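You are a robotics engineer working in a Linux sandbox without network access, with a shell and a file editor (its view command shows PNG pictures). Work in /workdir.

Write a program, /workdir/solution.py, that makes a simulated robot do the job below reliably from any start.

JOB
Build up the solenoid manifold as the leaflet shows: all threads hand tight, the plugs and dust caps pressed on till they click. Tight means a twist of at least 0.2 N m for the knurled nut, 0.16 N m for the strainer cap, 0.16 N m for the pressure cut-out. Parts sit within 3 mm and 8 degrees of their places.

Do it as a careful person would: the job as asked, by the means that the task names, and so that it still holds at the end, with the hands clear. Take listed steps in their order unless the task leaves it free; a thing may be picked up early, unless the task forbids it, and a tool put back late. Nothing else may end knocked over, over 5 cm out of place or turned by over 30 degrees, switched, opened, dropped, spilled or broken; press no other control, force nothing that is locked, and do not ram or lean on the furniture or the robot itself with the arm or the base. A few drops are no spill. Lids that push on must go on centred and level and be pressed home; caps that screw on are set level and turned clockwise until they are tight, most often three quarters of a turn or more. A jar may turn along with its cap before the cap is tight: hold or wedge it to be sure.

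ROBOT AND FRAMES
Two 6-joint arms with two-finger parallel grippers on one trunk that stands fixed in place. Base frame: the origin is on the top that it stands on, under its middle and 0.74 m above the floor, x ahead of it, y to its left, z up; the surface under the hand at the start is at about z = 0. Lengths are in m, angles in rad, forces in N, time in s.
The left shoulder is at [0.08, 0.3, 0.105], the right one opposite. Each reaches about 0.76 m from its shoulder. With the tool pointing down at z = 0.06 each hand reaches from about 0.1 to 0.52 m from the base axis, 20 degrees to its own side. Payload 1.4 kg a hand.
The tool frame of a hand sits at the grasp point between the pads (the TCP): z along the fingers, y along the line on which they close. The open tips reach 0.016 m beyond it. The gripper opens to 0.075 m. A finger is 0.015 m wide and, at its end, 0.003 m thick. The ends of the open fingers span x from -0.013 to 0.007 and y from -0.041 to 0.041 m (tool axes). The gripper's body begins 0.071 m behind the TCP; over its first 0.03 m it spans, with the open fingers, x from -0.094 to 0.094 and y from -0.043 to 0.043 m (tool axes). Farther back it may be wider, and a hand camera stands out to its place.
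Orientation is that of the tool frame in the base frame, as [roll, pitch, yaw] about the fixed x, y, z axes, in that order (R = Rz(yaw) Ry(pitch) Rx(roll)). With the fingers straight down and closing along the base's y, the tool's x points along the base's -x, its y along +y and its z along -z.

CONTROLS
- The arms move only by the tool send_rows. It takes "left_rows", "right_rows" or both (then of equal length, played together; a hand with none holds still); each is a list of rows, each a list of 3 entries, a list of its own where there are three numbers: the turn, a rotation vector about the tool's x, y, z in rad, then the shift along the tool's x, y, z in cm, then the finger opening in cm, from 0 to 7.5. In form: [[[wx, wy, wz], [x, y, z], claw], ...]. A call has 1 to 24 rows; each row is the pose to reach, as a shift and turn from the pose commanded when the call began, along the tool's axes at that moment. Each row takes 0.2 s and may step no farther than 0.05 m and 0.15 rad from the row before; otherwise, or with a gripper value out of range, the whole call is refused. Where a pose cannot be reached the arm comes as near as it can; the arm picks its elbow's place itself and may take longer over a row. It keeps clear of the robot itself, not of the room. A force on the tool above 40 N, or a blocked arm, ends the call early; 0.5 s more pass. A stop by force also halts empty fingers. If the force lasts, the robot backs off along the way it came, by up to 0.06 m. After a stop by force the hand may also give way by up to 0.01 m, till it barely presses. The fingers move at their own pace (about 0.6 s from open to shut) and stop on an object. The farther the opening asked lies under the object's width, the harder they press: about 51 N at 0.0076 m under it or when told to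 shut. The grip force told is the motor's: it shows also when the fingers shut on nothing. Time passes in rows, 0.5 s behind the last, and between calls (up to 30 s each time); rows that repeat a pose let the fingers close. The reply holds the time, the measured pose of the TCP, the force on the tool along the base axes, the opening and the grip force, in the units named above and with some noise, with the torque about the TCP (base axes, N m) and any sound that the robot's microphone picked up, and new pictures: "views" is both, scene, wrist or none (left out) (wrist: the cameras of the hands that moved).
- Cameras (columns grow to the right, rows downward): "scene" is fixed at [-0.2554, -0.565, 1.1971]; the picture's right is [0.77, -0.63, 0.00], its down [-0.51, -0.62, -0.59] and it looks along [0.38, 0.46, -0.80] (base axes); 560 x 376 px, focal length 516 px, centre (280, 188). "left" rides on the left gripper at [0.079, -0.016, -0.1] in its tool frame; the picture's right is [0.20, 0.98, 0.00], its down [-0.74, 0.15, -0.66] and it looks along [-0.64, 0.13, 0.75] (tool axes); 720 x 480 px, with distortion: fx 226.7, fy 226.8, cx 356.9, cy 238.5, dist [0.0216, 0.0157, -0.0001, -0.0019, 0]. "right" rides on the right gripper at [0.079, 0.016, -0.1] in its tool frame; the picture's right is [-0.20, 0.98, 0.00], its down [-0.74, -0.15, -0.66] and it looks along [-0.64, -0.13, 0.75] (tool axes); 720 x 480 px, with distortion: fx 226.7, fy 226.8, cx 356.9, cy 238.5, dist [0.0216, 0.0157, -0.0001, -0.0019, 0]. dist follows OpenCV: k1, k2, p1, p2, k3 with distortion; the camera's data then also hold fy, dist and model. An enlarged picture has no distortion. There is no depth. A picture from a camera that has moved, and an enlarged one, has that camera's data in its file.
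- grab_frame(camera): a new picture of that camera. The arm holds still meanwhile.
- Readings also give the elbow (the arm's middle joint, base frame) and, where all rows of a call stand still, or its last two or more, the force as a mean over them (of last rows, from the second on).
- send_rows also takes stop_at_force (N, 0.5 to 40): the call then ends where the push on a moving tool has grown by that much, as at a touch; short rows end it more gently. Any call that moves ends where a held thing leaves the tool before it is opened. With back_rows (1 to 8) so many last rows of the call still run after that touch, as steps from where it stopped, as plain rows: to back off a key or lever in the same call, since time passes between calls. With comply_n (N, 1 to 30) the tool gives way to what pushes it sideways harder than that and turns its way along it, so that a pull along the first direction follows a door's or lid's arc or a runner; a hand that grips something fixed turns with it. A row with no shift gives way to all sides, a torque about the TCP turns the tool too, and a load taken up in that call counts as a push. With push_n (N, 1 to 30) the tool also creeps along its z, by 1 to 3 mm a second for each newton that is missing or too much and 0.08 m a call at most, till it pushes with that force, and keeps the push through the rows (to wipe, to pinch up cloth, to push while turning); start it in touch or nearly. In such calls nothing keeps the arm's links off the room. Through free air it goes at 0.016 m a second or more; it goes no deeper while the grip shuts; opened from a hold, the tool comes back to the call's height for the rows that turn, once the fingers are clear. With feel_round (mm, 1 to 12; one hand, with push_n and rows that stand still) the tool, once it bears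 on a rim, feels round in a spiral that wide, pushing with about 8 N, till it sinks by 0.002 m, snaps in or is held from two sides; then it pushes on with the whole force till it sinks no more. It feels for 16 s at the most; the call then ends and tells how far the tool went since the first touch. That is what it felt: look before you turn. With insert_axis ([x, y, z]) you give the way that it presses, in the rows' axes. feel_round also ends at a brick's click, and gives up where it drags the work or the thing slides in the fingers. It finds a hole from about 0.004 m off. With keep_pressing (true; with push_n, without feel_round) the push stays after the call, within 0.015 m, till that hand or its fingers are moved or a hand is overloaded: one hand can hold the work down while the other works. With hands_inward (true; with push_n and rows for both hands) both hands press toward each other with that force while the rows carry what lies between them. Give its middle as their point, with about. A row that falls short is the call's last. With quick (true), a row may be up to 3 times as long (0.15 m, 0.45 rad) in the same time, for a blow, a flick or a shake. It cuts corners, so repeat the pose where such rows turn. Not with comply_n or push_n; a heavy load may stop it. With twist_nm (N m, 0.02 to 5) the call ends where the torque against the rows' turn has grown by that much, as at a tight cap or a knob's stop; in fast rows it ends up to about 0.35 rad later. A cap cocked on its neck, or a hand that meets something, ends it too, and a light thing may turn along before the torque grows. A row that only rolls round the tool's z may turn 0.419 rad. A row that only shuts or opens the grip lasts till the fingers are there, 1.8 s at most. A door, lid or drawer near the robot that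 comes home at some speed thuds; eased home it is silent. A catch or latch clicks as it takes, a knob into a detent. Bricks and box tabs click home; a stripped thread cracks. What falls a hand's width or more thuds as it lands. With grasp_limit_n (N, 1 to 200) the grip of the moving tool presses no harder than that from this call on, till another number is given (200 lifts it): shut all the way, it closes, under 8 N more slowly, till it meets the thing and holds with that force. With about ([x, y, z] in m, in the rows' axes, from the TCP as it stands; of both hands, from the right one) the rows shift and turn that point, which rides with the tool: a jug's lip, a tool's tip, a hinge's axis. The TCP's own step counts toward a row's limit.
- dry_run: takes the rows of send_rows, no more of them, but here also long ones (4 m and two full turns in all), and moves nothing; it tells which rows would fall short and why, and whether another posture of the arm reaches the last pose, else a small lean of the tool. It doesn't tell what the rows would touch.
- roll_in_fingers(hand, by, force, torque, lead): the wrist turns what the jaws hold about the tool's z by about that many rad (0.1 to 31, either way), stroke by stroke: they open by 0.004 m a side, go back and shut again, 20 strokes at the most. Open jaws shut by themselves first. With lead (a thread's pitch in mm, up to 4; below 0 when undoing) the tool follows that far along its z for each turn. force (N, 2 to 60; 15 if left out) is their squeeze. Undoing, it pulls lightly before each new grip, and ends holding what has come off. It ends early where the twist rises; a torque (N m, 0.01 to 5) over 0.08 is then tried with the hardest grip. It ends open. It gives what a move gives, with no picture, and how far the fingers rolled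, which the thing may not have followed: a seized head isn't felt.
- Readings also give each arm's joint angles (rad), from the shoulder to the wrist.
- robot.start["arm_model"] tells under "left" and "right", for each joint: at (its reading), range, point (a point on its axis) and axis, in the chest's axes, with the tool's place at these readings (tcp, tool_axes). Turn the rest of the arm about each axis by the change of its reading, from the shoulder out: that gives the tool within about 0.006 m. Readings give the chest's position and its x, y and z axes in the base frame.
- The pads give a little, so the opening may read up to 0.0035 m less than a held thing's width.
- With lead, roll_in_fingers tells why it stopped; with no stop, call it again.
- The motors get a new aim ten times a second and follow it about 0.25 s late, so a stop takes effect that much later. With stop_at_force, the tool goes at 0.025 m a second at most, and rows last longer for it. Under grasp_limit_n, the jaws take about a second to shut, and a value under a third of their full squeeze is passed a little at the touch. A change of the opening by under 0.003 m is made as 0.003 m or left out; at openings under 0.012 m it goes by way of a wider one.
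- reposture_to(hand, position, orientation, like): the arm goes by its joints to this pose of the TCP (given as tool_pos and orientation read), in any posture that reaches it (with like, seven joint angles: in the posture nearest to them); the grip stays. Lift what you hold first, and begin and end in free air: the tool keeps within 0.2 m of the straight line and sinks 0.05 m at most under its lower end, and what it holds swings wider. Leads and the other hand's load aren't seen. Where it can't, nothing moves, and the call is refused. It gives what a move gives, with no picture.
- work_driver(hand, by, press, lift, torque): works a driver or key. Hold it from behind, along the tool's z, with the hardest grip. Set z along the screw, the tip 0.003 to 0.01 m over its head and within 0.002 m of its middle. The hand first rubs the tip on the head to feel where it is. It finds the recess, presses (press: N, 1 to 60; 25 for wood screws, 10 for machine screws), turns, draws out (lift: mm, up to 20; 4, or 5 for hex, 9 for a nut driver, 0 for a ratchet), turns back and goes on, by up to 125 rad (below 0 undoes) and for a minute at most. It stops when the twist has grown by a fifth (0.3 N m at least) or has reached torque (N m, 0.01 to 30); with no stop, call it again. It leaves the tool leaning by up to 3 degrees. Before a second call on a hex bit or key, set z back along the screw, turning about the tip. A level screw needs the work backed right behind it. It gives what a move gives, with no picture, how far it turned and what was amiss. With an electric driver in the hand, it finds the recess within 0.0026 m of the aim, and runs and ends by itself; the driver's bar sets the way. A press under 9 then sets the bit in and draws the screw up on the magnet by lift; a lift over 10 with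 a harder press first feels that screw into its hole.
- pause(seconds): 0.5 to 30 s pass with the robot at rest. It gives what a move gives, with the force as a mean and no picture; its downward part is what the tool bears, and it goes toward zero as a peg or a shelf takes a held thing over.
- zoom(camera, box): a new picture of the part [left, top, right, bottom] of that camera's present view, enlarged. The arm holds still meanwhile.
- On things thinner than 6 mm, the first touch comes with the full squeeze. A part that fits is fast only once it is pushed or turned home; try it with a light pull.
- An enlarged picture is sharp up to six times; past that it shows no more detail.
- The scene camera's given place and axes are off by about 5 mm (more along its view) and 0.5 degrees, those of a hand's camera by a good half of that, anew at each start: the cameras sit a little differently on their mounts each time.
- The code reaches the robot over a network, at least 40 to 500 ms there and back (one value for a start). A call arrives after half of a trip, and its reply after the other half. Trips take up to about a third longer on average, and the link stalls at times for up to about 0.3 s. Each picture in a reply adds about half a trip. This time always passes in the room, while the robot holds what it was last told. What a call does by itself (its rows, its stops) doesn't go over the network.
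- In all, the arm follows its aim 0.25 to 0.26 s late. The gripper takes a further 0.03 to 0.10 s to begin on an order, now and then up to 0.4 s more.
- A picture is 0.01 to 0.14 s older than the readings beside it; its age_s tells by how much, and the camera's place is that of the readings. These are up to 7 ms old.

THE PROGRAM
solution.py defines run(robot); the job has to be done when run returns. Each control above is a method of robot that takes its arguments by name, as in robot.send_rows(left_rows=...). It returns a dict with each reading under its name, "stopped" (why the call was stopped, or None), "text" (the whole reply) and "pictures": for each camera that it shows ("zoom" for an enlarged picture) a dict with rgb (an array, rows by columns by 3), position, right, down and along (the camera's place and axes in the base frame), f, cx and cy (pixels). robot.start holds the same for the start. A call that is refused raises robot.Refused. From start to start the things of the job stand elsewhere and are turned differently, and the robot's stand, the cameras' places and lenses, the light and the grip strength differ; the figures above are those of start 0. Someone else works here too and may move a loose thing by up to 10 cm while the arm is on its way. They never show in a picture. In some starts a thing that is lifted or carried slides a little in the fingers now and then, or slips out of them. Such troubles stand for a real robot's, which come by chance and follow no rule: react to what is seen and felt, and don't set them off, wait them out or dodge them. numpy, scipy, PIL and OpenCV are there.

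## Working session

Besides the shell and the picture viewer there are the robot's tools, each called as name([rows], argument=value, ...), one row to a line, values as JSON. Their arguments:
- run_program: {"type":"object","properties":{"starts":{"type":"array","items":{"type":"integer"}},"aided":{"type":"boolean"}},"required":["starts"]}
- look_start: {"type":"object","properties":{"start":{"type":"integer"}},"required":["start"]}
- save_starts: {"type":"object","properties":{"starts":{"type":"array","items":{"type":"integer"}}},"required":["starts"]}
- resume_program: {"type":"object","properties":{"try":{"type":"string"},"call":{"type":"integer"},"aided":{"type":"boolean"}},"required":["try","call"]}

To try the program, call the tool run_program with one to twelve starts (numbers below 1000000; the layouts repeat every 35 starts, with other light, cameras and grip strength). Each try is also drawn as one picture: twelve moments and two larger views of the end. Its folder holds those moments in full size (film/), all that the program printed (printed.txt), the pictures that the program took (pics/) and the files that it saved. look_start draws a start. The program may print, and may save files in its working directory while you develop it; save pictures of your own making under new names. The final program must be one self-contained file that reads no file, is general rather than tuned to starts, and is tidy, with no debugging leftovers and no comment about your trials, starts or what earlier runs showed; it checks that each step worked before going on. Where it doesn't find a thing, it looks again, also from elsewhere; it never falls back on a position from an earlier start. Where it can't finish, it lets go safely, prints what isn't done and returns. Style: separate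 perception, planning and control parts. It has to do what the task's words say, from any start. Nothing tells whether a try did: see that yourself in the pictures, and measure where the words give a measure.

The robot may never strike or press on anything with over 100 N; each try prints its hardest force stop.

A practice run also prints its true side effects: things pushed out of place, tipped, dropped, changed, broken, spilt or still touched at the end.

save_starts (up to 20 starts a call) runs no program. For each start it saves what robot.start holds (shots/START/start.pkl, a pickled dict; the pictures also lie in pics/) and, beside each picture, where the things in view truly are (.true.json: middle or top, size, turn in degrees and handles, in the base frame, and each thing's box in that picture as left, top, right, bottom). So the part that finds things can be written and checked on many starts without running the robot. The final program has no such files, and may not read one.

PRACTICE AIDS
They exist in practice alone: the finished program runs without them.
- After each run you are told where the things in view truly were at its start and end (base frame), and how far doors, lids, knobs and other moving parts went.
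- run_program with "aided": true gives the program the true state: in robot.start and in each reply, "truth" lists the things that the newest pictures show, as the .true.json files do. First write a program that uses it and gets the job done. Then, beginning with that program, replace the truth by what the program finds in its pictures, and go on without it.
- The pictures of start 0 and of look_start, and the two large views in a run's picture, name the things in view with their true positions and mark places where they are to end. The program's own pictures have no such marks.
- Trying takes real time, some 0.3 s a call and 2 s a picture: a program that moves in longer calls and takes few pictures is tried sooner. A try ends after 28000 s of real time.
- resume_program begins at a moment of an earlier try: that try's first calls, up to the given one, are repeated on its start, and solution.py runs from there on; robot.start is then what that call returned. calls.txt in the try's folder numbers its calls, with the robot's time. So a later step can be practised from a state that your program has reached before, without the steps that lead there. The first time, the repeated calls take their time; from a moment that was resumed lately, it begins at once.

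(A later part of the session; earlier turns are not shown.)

```bash
cd /workdir && cat src/c_kinematics.py src/h_planning.py
```

```text
# =====================================================================================================================
# Kinematics
# =====================================================================================================================

REAL_JOINTS = [0, 1, 3, 4, 5, 6]
UPRIGHT = np.array([0, 0, 0, 0, np.pi / 2, 0])


class Chain:
    """One arm's joints: a turntable, three parallel pitch joints, a yaw joint and a roll joint."""

    def __init__(self, model, chest):
        self.limits = np.array(model["range"])[REAL_JOINTS]
        self.at = np.array(model["at"])[REAL_JOINTS]
        self.points = np.array(model["point"])[REAL_JOINTS] + chest
        self.axes = unit(np.array(model["axis"])[REAL_JOINTS])
        self.tool = pose(model["tcp"] + chest, Rotation.from_matrix(np.transpose(model["tool_axes"])).as_matrix())
        links = self.links(UPRIGHT[None])[0]
        self.points = np.array([apply(link, point) for link, point in zip(links, self.points)])
        self.axes = np.round([link[:3, :3] @ axis for link, axis in zip(links, self.axes)])
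        self.tool = pose((links[5] @ self.tool)[:3, 3])
        self.at, self.base = UPRIGHT, self.points[0, :2]
        self.wrist = np.array([self.points[5, 0], self.base[1], self.points[4, 2]])

    def links(self, joints):
        """For each row of joint angles, how each of the six links has moved from the model's posture."""
        moved, result = np.eye(4), []
        for point, axis, angle in zip(self.points, self.axes, (joints - self.at).T):
            cross = np.cross(np.eye(3), axis)
            step = np.tile(np.eye(4), (len(joints), 1, 1))
            step[:, :3, :3] += np.sin(angle)[:, None, None] * cross + (1 - np.cos(angle))[:, None, None] * (cross @ cross)
            step[:, :3, 3] = point - step[:, :3, :3] @ point
            moved = moved @ step
            result.append(moved)
        return np.stack(result, 1)

    def forward(self, joints):
        tools = self.links(np.atleast_2d(joints))[:, 5] @ self.tool
        return tools if np.ndim(joints) == 2 else tools[0]

    def lines(self, joints):
        """A point on each joint's axis, the axes, and the tool's pose."""
        links = self.links(joints[None])[0]
        points = np.einsum("kij,kj->ki", links[:, :3, :3], self.points) + links[:, :3, 3]
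        return points, np.einsum("kij,kj->ki", links[:, :3, :3], self.axes), links[5] @ self.tool

    def jacobian(self, joints):
        points, axes, tool = self.lines(joints)
        return np.r_[np.cross(axes, tool[:3, 3] - points).T, axes.T]

    def inverse(self, tools):
        """The elbow-up joint angles for each tool pose, and the least room (rad) that they leave to any limit."""
        tools = np.reshape(tools, (-1, 4, 4))
        turn = tools[:, :3, :3]
        wrist = tools[:, :3, 3] + turn @ (self.wrist - self.tool[:3, 3]) - np.r_[self.base, 0]
        bearing = np.arctan2(wrist[:, 1], wrist[:, 0])
        local = Rotation.from_rotvec(-bearing[:, None] * Z).as_matrix() @ turn
        pitch = np.arctan2(local[:, 0, 2], local[:, 2, 2])
        pitch = (pitch + np.pi / 2) % (2 * np.pi) - np.pi / 2
        yaw, roll = -np.arcsin(np.clip(local[:, 1, 2], -1, 1)), np.arctan2(local[:, 1, 0], local[:, 1, 1])
        flat = self.points[:, 2] + 1j * (self.points[:, 0] - self.base[0])
        upper, fore, hand = flat[2] - flat[1], flat[3] - flat[2], self.wrist[2] - flat[3].real
        span = wrist[:, 2] + 1j * np.hypot(wrist[:, 0], wrist[:, 1]) - hand * np.exp(1j * pitch) - flat[1]
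        cosine = (abs(span) ** 2 - abs(upper) ** 2 - abs(fore) ** 2) / (2 * abs(upper) * abs(fore))
        bend = np.arccos(np.clip(cosine, -1, 1))
        elbow = bend - np.angle(fore / upper)
        shoulder = np.angle(span / (upper + fore * np.exp(1j * elbow)))
        joints = UPRIGHT + np.c_[bearing, shoulder, elbow, pitch - shoulder - elbow, yaw, roll] * self.axes.sum(1)
        return joints, np.minimum(self.room(joints), np.where(cosine < 1, bend - 0.35, -1))

    def room(self, joints):
        return np.minimum(joints - self.limits[:, 0], self.limits[:, 1] - joints).min(-1)

    def joints_at(self, tool):
        return self.inverse(tool)[0][0]


def tool_reading(reply, side):
    return pose(reply[side + "_tool_pos"], Rotation.from_euler("xyz", reply[side + "_orientation"]).as_matrix())
# =====================================================================================================================
# Planning: free paths, places to look from, and the grasps and stopovers that bring a part to its seat
# =====================================================================================================================

FOLDED = np.array([0, -0.1, 1.6, 1.3, np.pi / 2, 0])
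PARKED = FOLDED + [-1.0, 0, 0, 0, 0, 0]
SWEEP = np.array([0.45, 0.45, 0.4, 0.28, 0.22, 0.14])  # The most that any part of the hand moves per radian of a joint.
HOVER = 45 * MM


class Space:
    """The room in which one arm moves, with its hand at an opening and perhaps a part in it."""

    UNKNOWN_PARTS = 30 * MM  # Paths keep this much farther from the bench, where parts may lie unseen.

    def __init__(self, world, side, gap, without=None, parked=False, extra=()):
        self.model, self.obstacles = world.models[side], [*world.obstacles(side, without, parked), *extra]
        self.gap, self.load, self.margin = gap, np.zeros((0, 4)), 0.02 + min(0.03, 2 * world.tool_doubt(side))
        if held := world.held(side):
            corners = apply(world.belief.values[held], held.kind.hull.corners)
            self.load = np.c_[corners, np.full(len(corners), 1 * MM)]

    def distances(self, joints, gap, loaded, most):
        """For rows of joint readings, how near the arm comes to the bench and how near to anything else."""
        links, tools = self.model.links(joints)
        hand = np.r_[hand_beads(round(gap / MM), self.model.camera_y), self.load[:len(self.load) * loaded]]
        groups = [(tools, hand), *[(links[:, link], spheres) for link, spheres in LIMB_BEADS.items()]]
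        centres = np.concatenate([spheres[:, :3] @ frames[:, :3, :3].transpose(0, 2, 1) + frames[:, None, :3, 3]
                                  for frames, spheres in groups], axis=1)
        radii = np.concatenate([spheres[:, 3] for _, spheres in groups])
        apart = clearances(self.obstacles, centres.reshape(-1, 3), np.tile(radii, len(joints)), most)
        apart = apart.reshape(len(joints), -1).min(1)
        # The robot keeps its hand, as wide as when open, off its own shoulder and upper arm.
        hand = hand_beads(round(WIDEST / MM), self.model.camera_y)
        for link, (start, end, radius) in ((0, ((0, 0, 0), (0, 0, 100), 48)), (1, LIMBS[1][0])):
            frames = np.linalg.inv(links[:, link]) @ tools
            local = (hand[:, :3] @ frames[:, :3, :3].transpose(0, 2, 1) + frames[:, None, :3, 3]) / MM
            own = (np.linalg.norm(local - np.clip(local, start, end), axis=2) - radius) * MM - hand[:, 3]
            apart = np.minimum(apart, own.min(1))
        return (centres[..., 2] - radii).min(1), apart

    def clearance(self, joints):
        above, apart = self.distances(np.atleast_2d(joints), self.gap, True, self.margin + 0.02)
        return np.minimum(above - self.UNKNOWN_PARTS, apart)

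    @staticmethod
    def along(path, pace):
        """Postures along a path of joint waypoints, at most a pace (m) apart, and how far along each lies."""
        lengths = np.r_[0, np.cumsum(np.linalg.norm(np.diff(path, axis=0) * SWEEP, axis=1))]
        marks = np.linspace(0, lengths[-1], 2 + int(lengths[-1] / pace))
        return np.array([np.interp(marks, lengths, column) for column in np.transpose(path)]).T, marks

    def passable(self, path, ends):
        """Whether a path keeps a clearance that grows with the distance from its two ends."""
        for pace in (0.06, 0.008):
            joints, marks = self.along(path, pace)
            needed = np.minimum(ends[0] + 0.12 * marks, ends[1] + 0.12 * (marks[-1] - marks)) - 2 * MM
            if (self.clearance(joints) < np.minimum(needed, self.margin)).any():
                return False
        return True

    def exits(self, joints):
        """Ways out of a posture into the open: straight up, toward the folded posture, or both."""
        tool = self.model.links(joints[None])[1][0]
        lifted, room = self.model.inverse(np.array([shifted(tool, height * Z) for height in (0.025, 0.05, 0.08)]))
        for way in ([joints, *lifted[:count]] for count in range(4) if (room[:count] > 0.01).all()):
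            folded = np.r_[way[-1][0], FOLDED[1:5], way[-1][5]]
            yield way
            yield from ([*way, way[-1] + share * (folded - way[-1])] for share in (0.25, 0.5, 1))

    def route(self, start, goal):
        """A free path of joint waypoints, or None."""
        ends, limits = self.clearance(np.array([start, goal])), self.model.chain.limits
        paths = [np.array([*out, *back[::-1]]) for out in self.exits(start) for back in list(self.exits(goal))]
        paths.sort(key=lambda path: self.along(path, 1)[1][-1] + 0.01 * len(path))
        for attempt in range(300):
            path = paths[attempt % len(paths)].copy()
            if attempt >= min(len(paths), 120):
                path = paths[RANDOM.integers(len(paths))].copy()
                path[1:-1] += RANDOM.normal(size=path[1:-1].shape) * RANDOM.uniform(0.02, 0.25)
                path[1:-1] = np.clip(path[1:-1], limits[:, 0] + 0.05, limits[:, 1] - 0.05)
            if self.passable(path, ends):
                return path
        return None


def looking_poses(point, distances, pitches=(-30, -15, 0, 15, 30, 45)):
    """Tool poses that have a point a little beyond the finger tips, where the hand's camera sees it."""
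    return np.array([pose(point, rot(yaw * DEG * Z) @ rot(pitch * DEG * Y) @ TOOL_DOWN) @ pose(-distance * Z)
                     for yaw in range(0, 360, 15) for pitch in pitches for distance in distances])


def viewpoints(world, side, point, distances, near, without=None):
    """Postures from which a hand's camera has a free and steep view of a point, the nearest to a posture first."""
    space, model = Space(world, side, WIDEST, parked=True), world.models[side]
    tools = looking_poses(point, distances)
    joints, room = model.inverse(tools)
    eyes = (tools @ model.mount)[:, :3, 3]
    steepness = unit(eyes - point)[:, 2]
    costs = np.linalg.norm((joints - near) * SWEEP, axis=1) + 0.3 * np.maximum(0.8 - steepness, 0)
    bodies = [*world.bodies(without), *world.arm_bodies(other_side(side), PARKED)]
    for k in np.argsort(costs):
        if room[k] > 0.04 and steepness[k] > 0.55 and space.clearance(joints[k])[0] > space.margin - 0.01:
            if cast(bodies, eyes[k], unit(point - eyes[k])[None])[0][0] > np.linalg.norm(point - eyes[k]) - 0.015:
                yield joints[k]


# A pose at which a part is taken or left, how far it is lifted there, and the step whose seat it is, if any.
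Station = collections.namedtuple("Station", "frame lift cost step")


class Hold(collections.namedtuple("Hold", "side station grasp spin opening stroke cost")):
    """A way to hold a part at a station; the stroke is the angle by which the hand can turn it clockwise from there."""

    @property
    def tool(self):
        return self.station.frame @ self.spin @ self.grasp.frame


def seat_station(world, step):
    return Station(world.seat(step, step.rest), max(step.mouth - step.rest + 10, 22) * MM, 0, step)


class Router:
    """Finds the cheapest chain of pick-ups and set-downs, by either arm, that ends with a part at a station."""

    MOVE = 2.5  # The cost of moving the part once.
    CONTENT = 0.5  # How much worse than hoped a hold may be before others are looked into.
    NOTCH, LONGEST_STROKE = 7.5 * DEG, 2.75

    def __init__(self, world, part, failed=(), extra=()):
        self.world, self.part, self.kind, self.failed = world, part, part.kind, failed
        self.spaces = [Space(world, side, WIDEST, part, True, extra) for side in SIDES]
        self.here, grasps = Station(world.frame(part), HOVER, 0, None), list(part.kind.grasps)
        if part.parent in SIDES:
            grasps.append(part.grasp._replace(frame=inv(world.belief.values[part]), cost=0))
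            grasps += [part.grasp._replace(cost=1)] if world.sits_as(part, part.grasp) else []
        self.begin(grasps)

    def begin(self, grasps):
        self.grasps, self.frames = grasps, np.array([grasp.frame for grasp in grasps])
        self.stations, self.costs, self.holds = [], np.zeros((0, 2, len(grasps))), {}
        self.add([self.here])

    def hopeful_costs(self, station, arm, grasps):
        """By grasps and spins: the tool poses at a station, and their costs if nothing is in the way."""
        tools = station.frame @ self.kind.spins @ self.frames[grasps, None]
        costs, model = np.full(tools.shape[:2], np.inf), self.spaces[arm].model
        level = (np.abs(tools[..., 2, 1]) < 0.42) & (tools[..., 2, 2] < -0.45)
        hand = hand_beads(40, model.camera_y)
        level[level] = (tools[level][:, 2, :3] @ hand[:, :3].T - hand[:, 3]).min(1) + tools[level][:, 2, 3] > 0.5 * MM
        if level.any():
            tilt = np.arccos(-tools[level][:, 2, 2].clip(-1, 1))
            joints, room = model.inverse(tools[level])
            room = np.minimum(room, model.inverse(pose(station.lift * Z) @ tools[level])[1])
            way = np.linalg.norm((joints - self.world.joints[model.side]) * SWEEP, axis=1)
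            costs[level] = (np.where(room > 0.015, 0.02 / np.abs(room), np.inf) + 0.1 * np.abs(joints[:, 5])
                            + 8 * np.maximum(-0.35 - joints[:, 1], 0) + 30 * tools[level][:, 2, 1] ** 2
                            + (tilt / ((15 if station.step else 60) * DEG)) ** 2
                            + np.minimum(way, 0.3) * (3 if station is self.here else 0.5))
        return tools, costs + np.array([self.grasps[k].cost for k in grasps])[:, None]

    def add(self, stations):
        every = np.arange(len(self.grasps))
        self.stations += stations
        costs = [[self.hopeful_costs(station, arm, every)[1].min(1) for arm in range(2)] for station in stations]
        self.costs = np.r_[self.costs, np.reshape(costs, (-1, 2, len(every)))]

    def failed_twice(self, side, tool):
        return sum(side == hold.side and (separation(tool, hold.tool) < (0.012, 12 * DEG)).all() for hold in self.failed) > 1

    def check(self, index, arm, grasp):
        """The best hold with a grasp at a station, now with regard to what is in the way."""
        station, space, width = self.stations[index], self.spaces[arm], self.grasps[grasp].width
        tools, costs = (values[0] for values in self.hopeful_costs(station, arm, [grasp]))
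        best = Hold(SIDES[arm], station, self.grasps[grasp], None, WIDEST, 0, np.inf)
        if station.step and station.step.method == "screw":
            return self.for_turning(best, space, costs.min())
        for spin in np.argsort(costs):
            if costs[spin] >= best.cost:
                break
            tool = tools[spin]
            if self.failed_twice(best.side, tool):
                continue
            heights = np.linspace(0, station.lift, 5)
            joints = space.model.inverse(np.array([shifted(tool, height * Z) for height in heights]))[0]
            shut = space.distances(joints[:1], width - 3 * MM, False, 0.012)[1][0] if station.step else np.inf
            for play in (4 * MM,) if station.step else (9 * MM, 5 * MM, 3 * MM):
                opening = min(width + 2 * play, WIDEST)
                above, apart = (values.min() for values in space.distances(joints, opening, False, 0.012))
                fingers = hand_beads(round(opening / MM), space.model.camera_y)
                own = clearances([Body(self.kind.hull, station.frame)], apply(tool, fingers[:, :3]), fingers[:, 3], 0.01)
                if above < 0.5 * MM or own.min() < 0 or shut < 0.3 * MM:
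                    break
                cost = costs[spin] + 3 * (1 - min(apart, play + 2 * MM, 10 * MM) / (10 * MM)) ** 2 + 0.6 * MM / above
                if apart > 0.5 * MM and cost < best.cost:
                    best = best._replace(spin=self.kind.spins[spin], opening=opening, cost=cost)
                if apart > play:
                    break
        return best

    def for_turning(self, hold, space, cost):
        """The hold from which the hand can make the longest clockwise stroke."""
        station, opening = hold.station, hold.grasp.width + 8 * MM
        spins = np.array([pose(turn=-angle * Z) for angle in np.arange(0, 2 * np.pi - 0.01, self.NOTCH)])
        tools, free = station.frame @ spins @ hold.grasp.frame, np.full(len(spins), np.isfinite(cost))
        for height in ((station.step.seat - station.step.rest) * MM, station.lift):
            joints, room = space.model.inverse(pose(height * Z) @ tools)
            free &= (room > 0.025) & (np.abs(joints[:, 5]) < 1.9)
            if free.any():
                free[free] = space.distances(joints[free], opening, False, 0.012)[1] > 3.5 * MM
        strokes = np.array([0 if self.failed_twice(hold.side, tool) else (np.roll(free, -k).argmin() - 1) * self.NOTCH
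                            for k, tool in enumerate(tools)]).clip(0, self.LONGEST_STROKE)
        best = (strokes - 0.05 * np.abs(joints[:, 5])).argmax()
        if strokes[best] < 0.35:
            return hold
        return hold._replace(spin=spins[best], opening=opening, stroke=strokes[best],
                             cost=cost + 0.5 + 1.2 / strokes[best] ** 2)

    def best_hold(self, index):
        """The best hold at one station with any grasp, or None."""
        best = None
        for arm, grasp in sorted(np.ndindex(self.costs.shape[1:]), key=lambda link: self.costs[index][link]):
            if self.costs[index, arm, grasp] >= (best.cost if best else np.inf):
                break
            hold = self.check(index, arm, grasp)
            best = hold if hold.cost < (best.cost if best else np.inf) else best
        return best

    def pick_up(self):
        """The best hold where the part lies, or None; if need be, one that is shallow, off centre or askew."""
        self.begin(self.kind.grasps)
        hopeful, hold = np.flatnonzero(np.isfinite(self.costs[0]).any(0)), self.best_hold(0)
        if hold or not len(hopeful):
            return hold
        most = np.array([4 * MM, 0, min(6 * MM, self.kind.height / 4), 12 * DEG, 5 * DEG, 15 * DEG])
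        tip, square, askew = pose(TIP * Z), [], []
        for k in RANDOM.choice(hopeful, 60 if self.kind.turned else 900):
            shares, grasp = RANDOM.uniform([-1, 0, -1, -1, -1, -1], [1, 0, 0, 1, 1, 1]), self.grasps[k]
            for grasps, way in ((square, shares * most * (1, 0, 1, 0, 1, 0)), (askew, shares * most)):
                grasps.append(Grasp(grasp.frame @ nudged(tip, way) @ inv(tip), grasp.width, 0.3 * shares @ shares))
        self.begin(askew)
        if hold := self.best_hold(0):
            grasp = next(grasp for grasp, other in zip(square, askew) if other is hold.grasp)
            return hold._replace(grasp=grasp, spin=hold.spin @ hold.grasp.frame @ inv(grasp.frame))
        return None

    def cheapest(self, goals):
        """The cheapest chain by the present costs, as (station, arm, grasp) for each pick-up and set-down."""
        arrive = np.full(len(self.stations), np.inf)
        carry = np.full(self.costs.shape[1:], np.inf)
        extra = np.array([station.cost for station in self.stations])
        if self.part.parent in SIDES:
            carry[SIDES.index(self.part.parent), len(self.kind.grasps):] = 0
        else:
            arrive[0] = 0
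        layers, best = [], (np.inf, [])
        for _ in range(5):
            taken = None
            if np.isfinite(arrive).any():
                totals = arrive[:, None, None] + self.costs + self.MOVE
                carry, taken = totals.min(0), totals.argmin(0)
            totals = (carry + self.costs).reshape(len(arrive), -1)
            arrive = totals.min(1) + extra
            layers.append((taken, totals.argmin(1)))
            station = goals[arrive[goals].argmin()]
            if arrive[station] < best[0]:
                best = (arrive[station], [])
                for taken, brought in layers[::-1]:
                    hold = divmod(brought[station], len(self.grasps))
                    best[1].insert(0, (station, *hold))
                    if taken is not None:
                        station = taken[hold]
                        best[1].insert(0, (station, *hold))
            arrive[[0, *goals]] = np.inf
            if np.isinf(arrive).all():
                break
        return best

    def solve(self, goals):
        """Checks only what lies on the cheapest chain, until that chain holds."""
        while True:
            cost, chain = self.cheapest(goals)
            unchecked = [link for link in chain if link not in self.holds]
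            if not unchecked:
                return cost, [self.holds[link] for link in chain]
            for link in unchecked:
                self.holds[link] = self.check(*link)
                self.costs[link] = max(self.holds[link].cost - self.CONTENT, self.costs[link] - 0.2)
                if np.isinf(self.costs[link]):
                    break

    def stopovers(self, toward, upright=0.0):
        """Stations on the free bench on the way to a place, with a bonus for those where the part stands upright."""
        world, here = self.world, self.here.frame[:3, 3]
        spots = GRID[::7, ::7].reshape(-1, 3)
        reach = np.min([np.linalg.norm(spots[:, :2] - model.chain.base, axis=1) for model in world.models.values()], axis=0)
        spots = spots[(reach > 0.16) & (reach < 0.42) & (spots[:, 0] > 0.07) & (np.abs(spots[:, 1]) < 0.55)]
        free = clearances(self.spaces[0].obstacles, spots, np.zeros(len(spots)), 0.12) - self.kind.hull.radius
        costs = (0.012 / np.maximum(free, 1e-4) + np.linalg.norm(spots - here, axis=1)
                 + np.linalg.norm(spots - toward, axis=1))
        chosen = []
        for k in np.argsort(costs):
            apart = 0.045 if abs(spots[k, 1]) < 0.08 else 0.08
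            if free[k] > 0.015 and all(np.linalg.norm(spots[k] - spots[other]) > apart for other in chosen):
                chosen.append(k)
        chosen = sorted(chosen, key=lambda k: costs[k] - 0.5 * (abs(spots[k, 1]) < 0.08))[:14]
        return [Station(frame, HOVER, costs[k] + upright * (frame[2, 2] < 0.9), None) for k in chosen
                for frame in resting_frames(self.kind, spots[k] * (1, 1, 0), self.kind.rests, 30)]

    def plan(self, step=None):
        """The holds that bring the part to a step's seat, or to any free place on the bench; empty if there are none."""
        if self.part.parent == "bench" and not self.best_hold(0):
            return list(filter(None, [self.pick_up()]))
        if step is None:
            self.add(self.stopovers(self.here.frame[:3, 3], 2 * self.MOVE))
            return self.solve(list(range(1, len(self.stations))))[1]
        self.add([seat_station(self.world, step)])
        if self.part.step is step:
            return list(filter(None, [self.best_hold(1)]))
        cost, holds = self.solve([1])
        if cost < 2 * self.MOVE + 2 - self.MOVE * (self.part.parent in SIDES):
            return holds
        self.add(self.stopovers(self.stations[1].frame[:3, 3]))
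        return self.solve([1])[1]
```

```bash
cd /workdir && cat src/f_world.py src/e_belief.py
```

```text
# =====================================================================================================================
# Perception: what is known of the bench, and how pictures add to it
# =====================================================================================================================

SIDES = ("left", "right")
KINDS = list(dict.fromkeys(step.kind for step in STEPS))


def other_side(side):
    return SIDES[side == "left"]


class Thing:
    """Something with a pose in the belief, relative to its parent: "bench", "manifold", a hand, or None if unknown.

    A part on the manifold knows the step that put it there, and one in a hand the grasp with which it was taken."""

    def __init__(self, shape, kind=None):
        self.shape, self.kind, self.parent = shape, kind, None
        self.last_place = self.step = self.grasp = None


class World:
    """The robot's state and all things, as far as they have been found."""

    def __init__(self, start):
        self.belief = Belief()
        self.models = {side: ArmModel(self.belief, side, start) for side in SIDES}
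        self.joints, self.gaps = {}, {}
        self.read(start)
        self.scene_camera = View(start["pictures"]["scene"]).camera
        self.belief.put("scene", self.scene_camera, spread_of(np.array([5, 5, 10]) * MM, 0.5 * DEG, self.scene_camera))
        self.manifold, self.leaflet = Thing(MANIFOLD), Thing(LEAFLET)
        self.parts = [Thing(step.kind.shape, step.kind) for step in STEPS]

    def read(self, reply):
        for side in SIDES:
            self.joints[side] = self.models[side].chain.joints_at(tool_reading(reply, side))
            self.gaps[side] = reply[side + "_grip_width"]

    def origin(self, parent):
        if parent in SIDES:
            return self.models[parent].tool(self.joints[parent])
        return self.pose(self.manifold) if parent == "manifold" else Uncertain(np.eye(4))

    def pose(self, thing):
        return self.origin(thing.parent) @ self.belief.pose(thing)

    def frame(self, thing):
        return self.pose(thing).frame

    def middle(self, thing):
        return apply(self.frame(thing), thing.shape.middle)

    def put(self, thing, parent, frame, spread, step=None):
        """Says where a thing is, relative to its parent."""
        thing.parent, thing.step = parent, step
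        self.belief.put(thing, frame, spread)

    def attach(self, part, hold):
        """Notes that a hand has gripped a part; the pads centre and square it."""
        deviation = self.origin(hold.side).inverse() @ self.pose(part) @ Uncertain(hold.spin @ hold.grasp.frame)
        free = np.array([1, 0, 1, 0, 1, 0])
        held = Uncertain(nudged(np.eye(4), free * difference(deviation.frame, np.eye(4))),
                         free[:, None] * deviation.slope) @ Uncertain(inv(hold.grasp.frame))
        part.parent, part.step, part.grasp = hold.side, None, hold.grasp
        self.belief.put(part, held.frame, grip_spread(held.frame, 0.7 * MM, 2 * DEG), held.slope)

    def sits_as(self, part, grasp):
        """Whether a held part sits in the hand much as a grasp has it."""
        return (separation(self.belief.values[part], inv(grasp.frame)) < (3.5 * MM, 5 * DEG)).all()

    def mount(self, part, step, doubt):
        """Notes that a part is on a step's seat, with a doubt (m) about its height."""
        spread = spread_of([0.6 * MM, 0.6 * MM, doubt], np.array([1, 1, 0.3 if part.kind.turned else 3]) * DEG)
        self.put(part, "manifold", self.seat_on_manifold(step, step.seat), spread, step)

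    def lose(self, part):
        part.last_place, part.parent, part.step = self.middle(part) * (1, 1, 0), None, None

    def held(self, side):
        return next((part for part in self.parts if part.parent == side), None)

    def mounted(self, step):
        return next((part for part in self.parts if part.step is step), None)

    def missing(self):
        return [part for part in self.parts if part.parent is None]

    def loose(self, place, within=np.inf):
        """The parts that lie on the bench within a distance of a place, the nearest first."""
        apart = {part: np.linalg.norm((self.middle(part) - place)[:2]) for part in self.parts if part.parent == "bench"}
        return sorted((part for part in apart if apart[part] < within), key=apart.get)

    def seat_on_manifold(self, step, height):
        """The pose on the manifold of a part that is over its seat with its foot at a height (mm)."""
        base = np.eye(4)
        if step.base and self.mounted(step.base):
            coil = self.belief.values[self.mounted(step.base)]
            base = pose(coil[:3, 3] * (1, 1, 0), heading(coil[:, 0]) * Z)
        elif step.base:
            base = self.seat_on_manifold(step.base, 0)
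        return base @ pose(np.array([*step.place, height]) * MM)

    def seat(self, step, height):
        return self.frame(self.manifold) @ self.seat_on_manifold(step, height)

    def standing(self, without=None):
        """The robot's parts that never move, without one side's pedestal if asked."""
        return [Body(MAST, np.eye(4)), *[Body(FOOT_PLATE, model.foot) for model in self.models.values()],
                *[Body(PEDESTAL, model.foot) for side, model in self.models.items() if side != without]]

    def arm_bodies(self, side, joints=None):
        model = self.models[side]
        links, tools = model.links((self.joints[side] if joints is None else joints)[None])
        return [*[Body(shape, links[0, link]) for link, shape in LIMB_SHAPES.items()], Body(HAND, tools[0]),
                Body(finger_shape(round(self.gaps[side] / MM, 1)), tools[0])]

    def bodies(self, without=None):
        """How everything but the arms looks."""
        bodies = [Body(thing.shape, self.frame(thing)) for thing in (self.manifold, self.leaflet, *self.parts)
                  if thing.parent and thing is not without]
        if self.manifold.parent:
            bodies += [Body(shape, self.frame(self.manifold)) for shape in (HOLDER, BACKGROUND, FLOOR)]
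        return bodies + self.standing()

    def hulls(self, side=None, without=None):
        """The room that the parts take up, without what one hand holds."""
        return [Body(part.kind.hull, self.frame(part)) for part in self.parts
                if part.parent not in (None, side) and part is not without]

    def fixtures(self):
        """The room that the manifold and what stands round it take up."""
        if not self.manifold.parent:
            return [Body(UNEXPLORED, np.eye(4))]
        frame = self.frame(self.manifold)
        leaflet = (LEAFLET_HULL, self.frame(self.leaflet)) if self.leaflet.parent else (LEAFLET_ROOM, frame @ LEAFLET_PLACE)
        return [Body(*leaflet), *[Body(shape, frame) for shape in (MANIFOLD, HOLDER, BACKGROUND)]]

    def obstacles(self, side, without=None, parked=False):
        """What an arm has to keep clear of, with the other arm where it is or where it parks."""
        return [*self.hulls(side, without), *self.fixtures(), *self.standing(side),
                *self.arm_bodies(other_side(side), PARKED if parked else None)]

    def tool_doubt(self, side):
        """The standard deviation (m) of where a hand is among the things."""
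        tool = self.pose(self.manifold).inverse() @ self.origin(side) if self.manifold.parent else self.origin(side)
        return np.sqrt(np.trace(self.belief.spread(tool)[:3, :3]))


def model_error(view, frame, shape):
    """The covariance of the error that an imperfect model leaves in a fit: mostly along the line of sight."""
    offset = apply(frame, shape.middle) - frame[:3, 3]
    sight = frame[:3, 3] + offset - view.eye
    share, turn = (0.008, 0.8 * DEG) if shape.radius < 0.06 else (0.0015, 0.08 * DEG)
    across = 0.1 * MM + 0.2 / view.scale(view.eye + sight)
    return spread_of([across, across, across + share * np.linalg.norm(sight)], turn,
                     pose(turn=turn_between(Z, unit(sight))), offset)


def resting_spread(frame, kind, shift=30 * MM, turn=20 * DEG, flat=True):
    """The covariance of the pose of a part that rests on a level surface, or leans on something if not flat."""
    rise, tilt = (0.3 * MM, 0.3 * DEG) if flat else (2 * MM, 14 * DEG)
    turns = [tilt, tilt, turn]
    if kind.turned:
        turns[2 if abs(frame[2, 2]) > 0.7 else 0] = 0.3 * DEG
    return spread_of([shift, shift, rise], turns, pose(turn=heading(frame[:, 2]) * Z), frame[:3, :3] @ kind.hull.middle)


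def grip_spread(frame, shift, turn):
    """The covariance of the pose of a part in the hand, which can slide and swivel between the pads."""
    return spread_of([shift, 0.15 * MM, shift], [0.5 * DEG, turn, 0.5 * DEG], about=TIP / 2 * Z - frame[:3, 3])


def resting_frames(kind, place, rests, pace=15):
    """The poses in which a part can rest at a place."""
    return [pose(place, yaw * DEG * Z) @ rest for rest in rests
            for yaw in ([0] if kind.turned and abs(rest[2, 2]) > 0.99 else range(0, 360, pace))]


class Eyes:
    """Takes pictures and brings what they show into the belief."""

    def __init__(self, robot, world):
        self.robot, self.world, self.belief = robot, world, world.belief
        self.lenses = {name: View(picture) for name, picture in robot.start["pictures"].items()}

    def camera(self, name, joints=None):
        if name == "scene":
            return self.belief.pose("scene")
        return self.world.models[name].camera(self.world.joints[name] if joints is None else joints)

    def take(self, name, point=None, span=None):
        """A picture from a camera: all that it sees, or a span (m) about a point."""
        lens = self.lenses[name]
        lens.camera, centre, size = self.camera(name).frame, lens.size / 2, lens.size * 1.0
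        if point is not None:
            size *= np.clip(span * lens.scale(point) / size[0], 1 / 6, 1)
            centre = np.clip(lens.project(point), size / 2, lens.size - size / 2)
        return self.zoom(name, centre - size / 2, centre + size / 2)

    def tiles(self, name, count):
        """Enlarged pictures, count by count, that cover all that a camera sees."""
        size = self.lenses[name].size / count
        return [self.zoom(name, size * cell, size * cell + size) for cell in itertools.product(range(count), repeat=2)]

    def zoom(self, name, low, high):
        reply = self.robot.zoom(camera=name, box=[round(float(edge), 3) for edge in (*low, *high)])
        return self.adopt(name, reply["pictures"]["zoom"])

    def adopt(self, name, picture):
        view = View(picture)
        view.name, view.joints = name, None
        if name == "scene":
            view.aim = inv(self.world.scene_camera) @ view.camera
        else:
            model = self.world.models[name]
            view.joints = self.world.joints[name]
            view.aim = inv(model.chain.forward(view.joints) @ model.mount) @ view.camera
            model.forget(view.joints)
        self.refresh(view)
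        view.weigh_wood(self.world.bodies(), self.lenses[name].wood)
        self.lenses[name].wood = 0.7 * self.lenses[name].wood + 0.3 * view.wood
        return view

    def viewpoint(self, view):
        return self.camera(view.name, view.joints) @ Uncertain(view.aim)

    def refresh(self, view):
        view.camera = self.viewpoint(view).frame
        view.robot = [body for side in SIDES for body in self.world.arm_bodies(side)
                      if side != view.name or body.shape not in (HAND, LIMB_SHAPES[4])]
        if view.name in SIDES:
            view.robot.append(Body(PALM, self.world.origin(view.name).frame))

    def expectation(self, view, locate):
        """A function that gives a pose as it would appear if the view's camera were where it is now thought to be."""
        camera = Uncertain(view.camera)
        return lambda: camera @ (self.viewpoint(view).inverse() @ locate())

    def doubt(self, view, thing):
        """How far (m) from its expected place a thing may appear."""
        spread = self.belief.spread(self.expectation(view, lambda: self.world.pose(thing))())
        return 3 * np.sqrt(np.trace(spread[:3, :3]))

    def measure(self, view, shape, locate, others, least, starts=(None,), retries=0):
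        """Fits a shape to the view near the pose that locate() gives, and takes that in if it fits well enough."""
        self.refresh(view)
        predict = self.expectation(view, locate)
        body = Body(shape, predict().frame)
        floor = model_error(view, body.frame, shape)
        spread = self.belief.spread(predict()) + floor
        reach = np.clip(2.5 * np.sqrt(np.trace(spread[:3, :3])) * view.scale(body.middle), 6, 50)
        best = best_fit(view, body, others, spread, reach, least + 0.1, starts, retries)
        step = difference(best.frame, body.frame)
        surprise = step @ np.linalg.solve(spread, step)
        self.note(view, shape, best, step, surprise)
        if best.quality < least or best.count < 30 or surprise > 40:
            return False
        soften = np.linalg.inv(np.eye(6) + best.information @ floor)
        self.belief.observe(predict, best.frame, soften @ best.information, soften @ np.linalg.solve(spread, step))
        self.refresh(view)
        return True

    def note(self, *what):
        pass

    def measure_thing(self, view, thing, least=0.4, **options):
        return self.measure(view, thing.shape, lambda: self.world.pose(thing), self.world.bodies(thing), least, **options)

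    def measure_fingers(self, view):
        """Learns how a hand's camera sits from the fingers in its picture."""
        shape, side = finger_shape(round(self.world.gaps[view.name] / MM, 1)), view.name
        self.refresh(view)
        return self.measure(view, shape, lambda: self.world.origin(side), [], 0.45, retries=5)

    def find_manifold(self, view):
        """Looks for the manifold anywhere that it can stand before the robot."""
        matches = []
        for y in (-0.2, 0, 0.2):
            frames = [pose((0.35, y, 0), yaw * DEG * Z) for yaw in range(-120, -59, 5)]
            if view.inside(view.project(frames[0][:3, 3]), -40):
                matches += match(view, MANIFOLD, frames, self.world.bodies(), 0.13)[:2]
        for found in sorted(matches, key=lambda found: -found.gain)[:3]:
            self.world.put(self.world.manifold, "bench", found.frame, spread_of([0.03, 0.03, 0], [0, 0, 6 * DEG]))
            if self.measure_thing(view, self.world.manifold, 0.45, starts=[None, found.frame], retries=4):
                return True
            self.world.manifold.parent = None
        return False

    def find_leaflet(self, view):
        world = self.world
        world.put(world.leaflet, "manifold", LEAFLET_PLACE, spread_of([60 * MM, 15 * MM, 4 * MM], [DEG, 0, 3 * DEG]))
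        frame = world.frame(world.leaflet)
        starts = [frame @ pose((x * MM, y * MM, 0)) for x in range(-90, 91, 30) for y in (-10, 10)]
        if not self.measure_thing(view, world.leaflet, 0.5, starts=starts):
            world.leaflet.parent = None
        return world.leaflet.parent is not None
# =====================================================================================================================
# Perception over time: one Kalman filter for the errors of the arms and cameras and for the poses of all things
# =====================================================================================================================

BELIEF_SIZE = 6 * 34


class Uncertain:
    """A pose, with the slope that tells how it moves with the belief's errors."""

    def __init__(self, frame, slope=None):
        self.frame, self.slope = frame, np.zeros((6, BELIEF_SIZE)) if slope is None else slope

    def __matmul__(self, other):
        frame = self.frame @ other.frame
        return Uncertain(frame, carrying(frame[:3, 3] - self.frame[:3, 3]) @ self.slope
                         + turning(self.frame) @ other.slope)

    def inverse(self):
        return Uncertain(inv(self.frame), -turning(self.frame).T @ carrying(-self.frame[:3, 3]) @ self.slope)


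class Belief:
    """Entries of six numbers each, poses or joint vectors, with the joint covariance of their errors."""

    def __init__(self):
        self.values, self.slots, self.covariance = {}, {}, np.zeros((BELIEF_SIZE, BELIEF_SIZE))

    def put(self, key, value, spread, slope=None):
        """Sets an entry whose error is the slope times the errors so far, plus new noise."""
        slot = self.slots.setdefault(key, slice(6 * len(self.slots), 6 * len(self.slots) + 6))
        slope = np.zeros((6, BELIEF_SIZE)) if slope is None else slope
        rows = slope @ self.covariance
        self.covariance[slot], self.covariance[:, slot] = rows, rows.T
        self.covariance[slot, slot] = rows @ slope.T + spread
        self.values[key] = value

    def loosen(self, key, spread):
        self.covariance[self.slots[key], self.slots[key]] += spread

    def slope(self, key):
        return np.eye(BELIEF_SIZE)[self.slots[key]]

    def pose(self, key):
        return Uncertain(self.values[key], self.slope(key))

    def spread(self, uncertain):
        return uncertain.slope @ self.covariance @ uncertain.slope.T

    def observe(self, predict, measured, information, evidence):
        """Takes in a pose that was measured, with its information and the information vector left over at it."""
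        before, step = dict(self.values), np.zeros(BELIEF_SIZE)
        for _ in range(3):
            expected = predict()
            shared = self.covariance @ expected.slope.T
            gain = shared @ np.linalg.inv(np.eye(6) + information @ expected.slope @ shared)
            step = gain @ (information @ (difference(measured, expected.frame) + expected.slope @ step) + evidence)
            for key, slot in self.slots.items():
                self.values[key] = nudged(before[key], step[slot]) if before[key].ndim == 2 else before[key] + step[slot]
        self.covariance -= gain @ information @ shared.T
        self.covariance = (self.covariance + self.covariance.T) / 2


class ArmModel:
    """Where an arm truly is for given joint readings: offsets, gearing, sag, a displaced foot, and a local slack."""

    MIDDLE = np.array([0, 0.5, 1.2, 1.0, np.pi / 2, 0])
    MASSES = [(1, 1.5, (20, 0, 237)), (2, 1.0, (-10, 0, 490)), (3, 0.45, (-60, 0, 650)), (4, 0.4, (-40, 0, 723)),
              (5, 0.75, (-31, 0, 769))]
    OFFSET = np.diag([0.015, 0.015, 0.03, 0.07, 0.05, 0.05]) ** 2
    SLACK = spread_of(0.6 * MM, 0.2 * DEG)

    def __init__(self, belief, side, start):
        self.belief, self.side = belief, side
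        self.chain = Chain(start["arm_model"][side], np.array(start["chest position"]))
        self.foot = pose([*self.chain.base, 0])
        self.mount = inv(tool_reading(start, side)) @ View(start["pictures"][side]).camera
        self.camera_y = round(self.mount[1, 3] / MM)
        self.last_seen = self.chain.joints_at(tool_reading(start, side))
        for name, value, spread in (
                ("offset", np.zeros(6), self.OFFSET), ("gearing", np.zeros(6), np.eye(6) * 0.006 ** 2),
                ("sag", np.array([0, 1, 1, 6, 6, 6]) * 1e-3, np.diag(np.array([0.01, 1, 1, 5, 5, 5]) * 1e-3) ** 2),
                ("slack", np.eye(4), self.SLACK), ("mount", self.mount, spread_of(3 * MM, 0.25 * DEG))):
            belief.put((side, name), value, spread)
        # The finger tips start within millimetres of their reading: the foot makes up for what the offsets shift them.
        shift = np.diag([1, 1, 1, 0, 0, 0]) @ self.chain.jacobian(self.last_seen) @ belief.slope((side, "offset"))
        belief.put((side, "foot"), self.foot, spread_of(4.5 * MM, 0.5 * DEG), -shift)

    def entry(self, name):
        return self.belief.values[self.side, name]

    def weights(self, joints):
        """The torque that gravity puts on each joint, for rows of joint angles."""
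        links, chain = self.chain.links(joints), self.chain
        points = np.einsum("nkij,kj->nki", links[..., :3, :3], chain.points) + links[..., :3, 3]
        axes, torques = np.einsum("nkij,kj->nki", links[..., :3, :3], chain.axes), np.zeros((len(joints), 6))
        for link, mass, place in self.MASSES:
            arms = (links[:, link] @ self.foot @ np.r_[np.array(place) * MM, 1])[:, None, :3] - points
            torques[:, :link + 1] += 9.81 * mass * (axes[..., 1] * arms[..., 0] - axes[..., 0] * arms[..., 1])[:, :link + 1]
        return torques

    def error(self, joints):
        return (self.entry("offset") + self.entry("gearing") * (joints - self.MIDDLE)
                + self.entry("sag") * self.weights(joints))

    def links(self, joints):
        """For rows of readings, the true poses of the links about the foot, and of the tool."""
        links = self.entry("foot") @ inv(self.foot) @ self.chain.links(joints + self.error(joints))
        return links @ self.foot, links[:, 5] @ self.chain.tool @ self.entry("slack")

    def tool(self, joints):
        """The tool's true pose at a reading."""
        true = joints + self.error(joints[None])[0]
        slopes = [self.belief.slope((self.side, name)) * np.reshape(factor, (-1, 1)) for name, factor in
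                  (("offset", 1), ("gearing", joints - self.MIDDLE), ("sag", self.weights(joints[None])))]
        reach = Uncertain(inv(self.foot) @ self.chain.forward(true), self.chain.jacobian(true) @ sum(slopes))
        return self.belief.pose((self.side, "foot")) @ reach @ self.belief.pose((self.side, "slack"))

    def camera(self, joints):
        return self.tool(joints) @ self.belief.pose((self.side, "mount"))

    def inverse(self, tools):
        """The readings at which the tool truly has these poses, and the room that they leave to the limits."""
        joints, room = self.chain.inverse(self.foot @ inv(self.entry("foot")) @ tools @ inv(self.entry("slack")))
        near = np.flatnonzero(room > 0)
        joints[near] -= self.error(joints[near] - self.entry("offset"))
        room[near] = np.minimum(room[near], self.chain.room(joints[near]))
        return joints, room

    def forget(self, joints):
        """The slack that was learnt in one posture holds only near it, and the offsets creep as the arm moves."""
        moved = np.linalg.norm((joints - self.last_seen) * [1, 1, 1, 1, 1, 0.5])
        key, kept, self.last_seen = (self.side, "slack"), np.exp(-moved / 1.2), joints
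        self.belief.loosen((self.side, "offset"), 0.0025 * moved * self.OFFSET)
        self.belief.put(key, nudged(np.eye(4), kept * difference(self.entry("slack"), np.eye(4))),
                        (1 - kept ** 2) * self.SLACK, kept * self.belief.slope(key))
```

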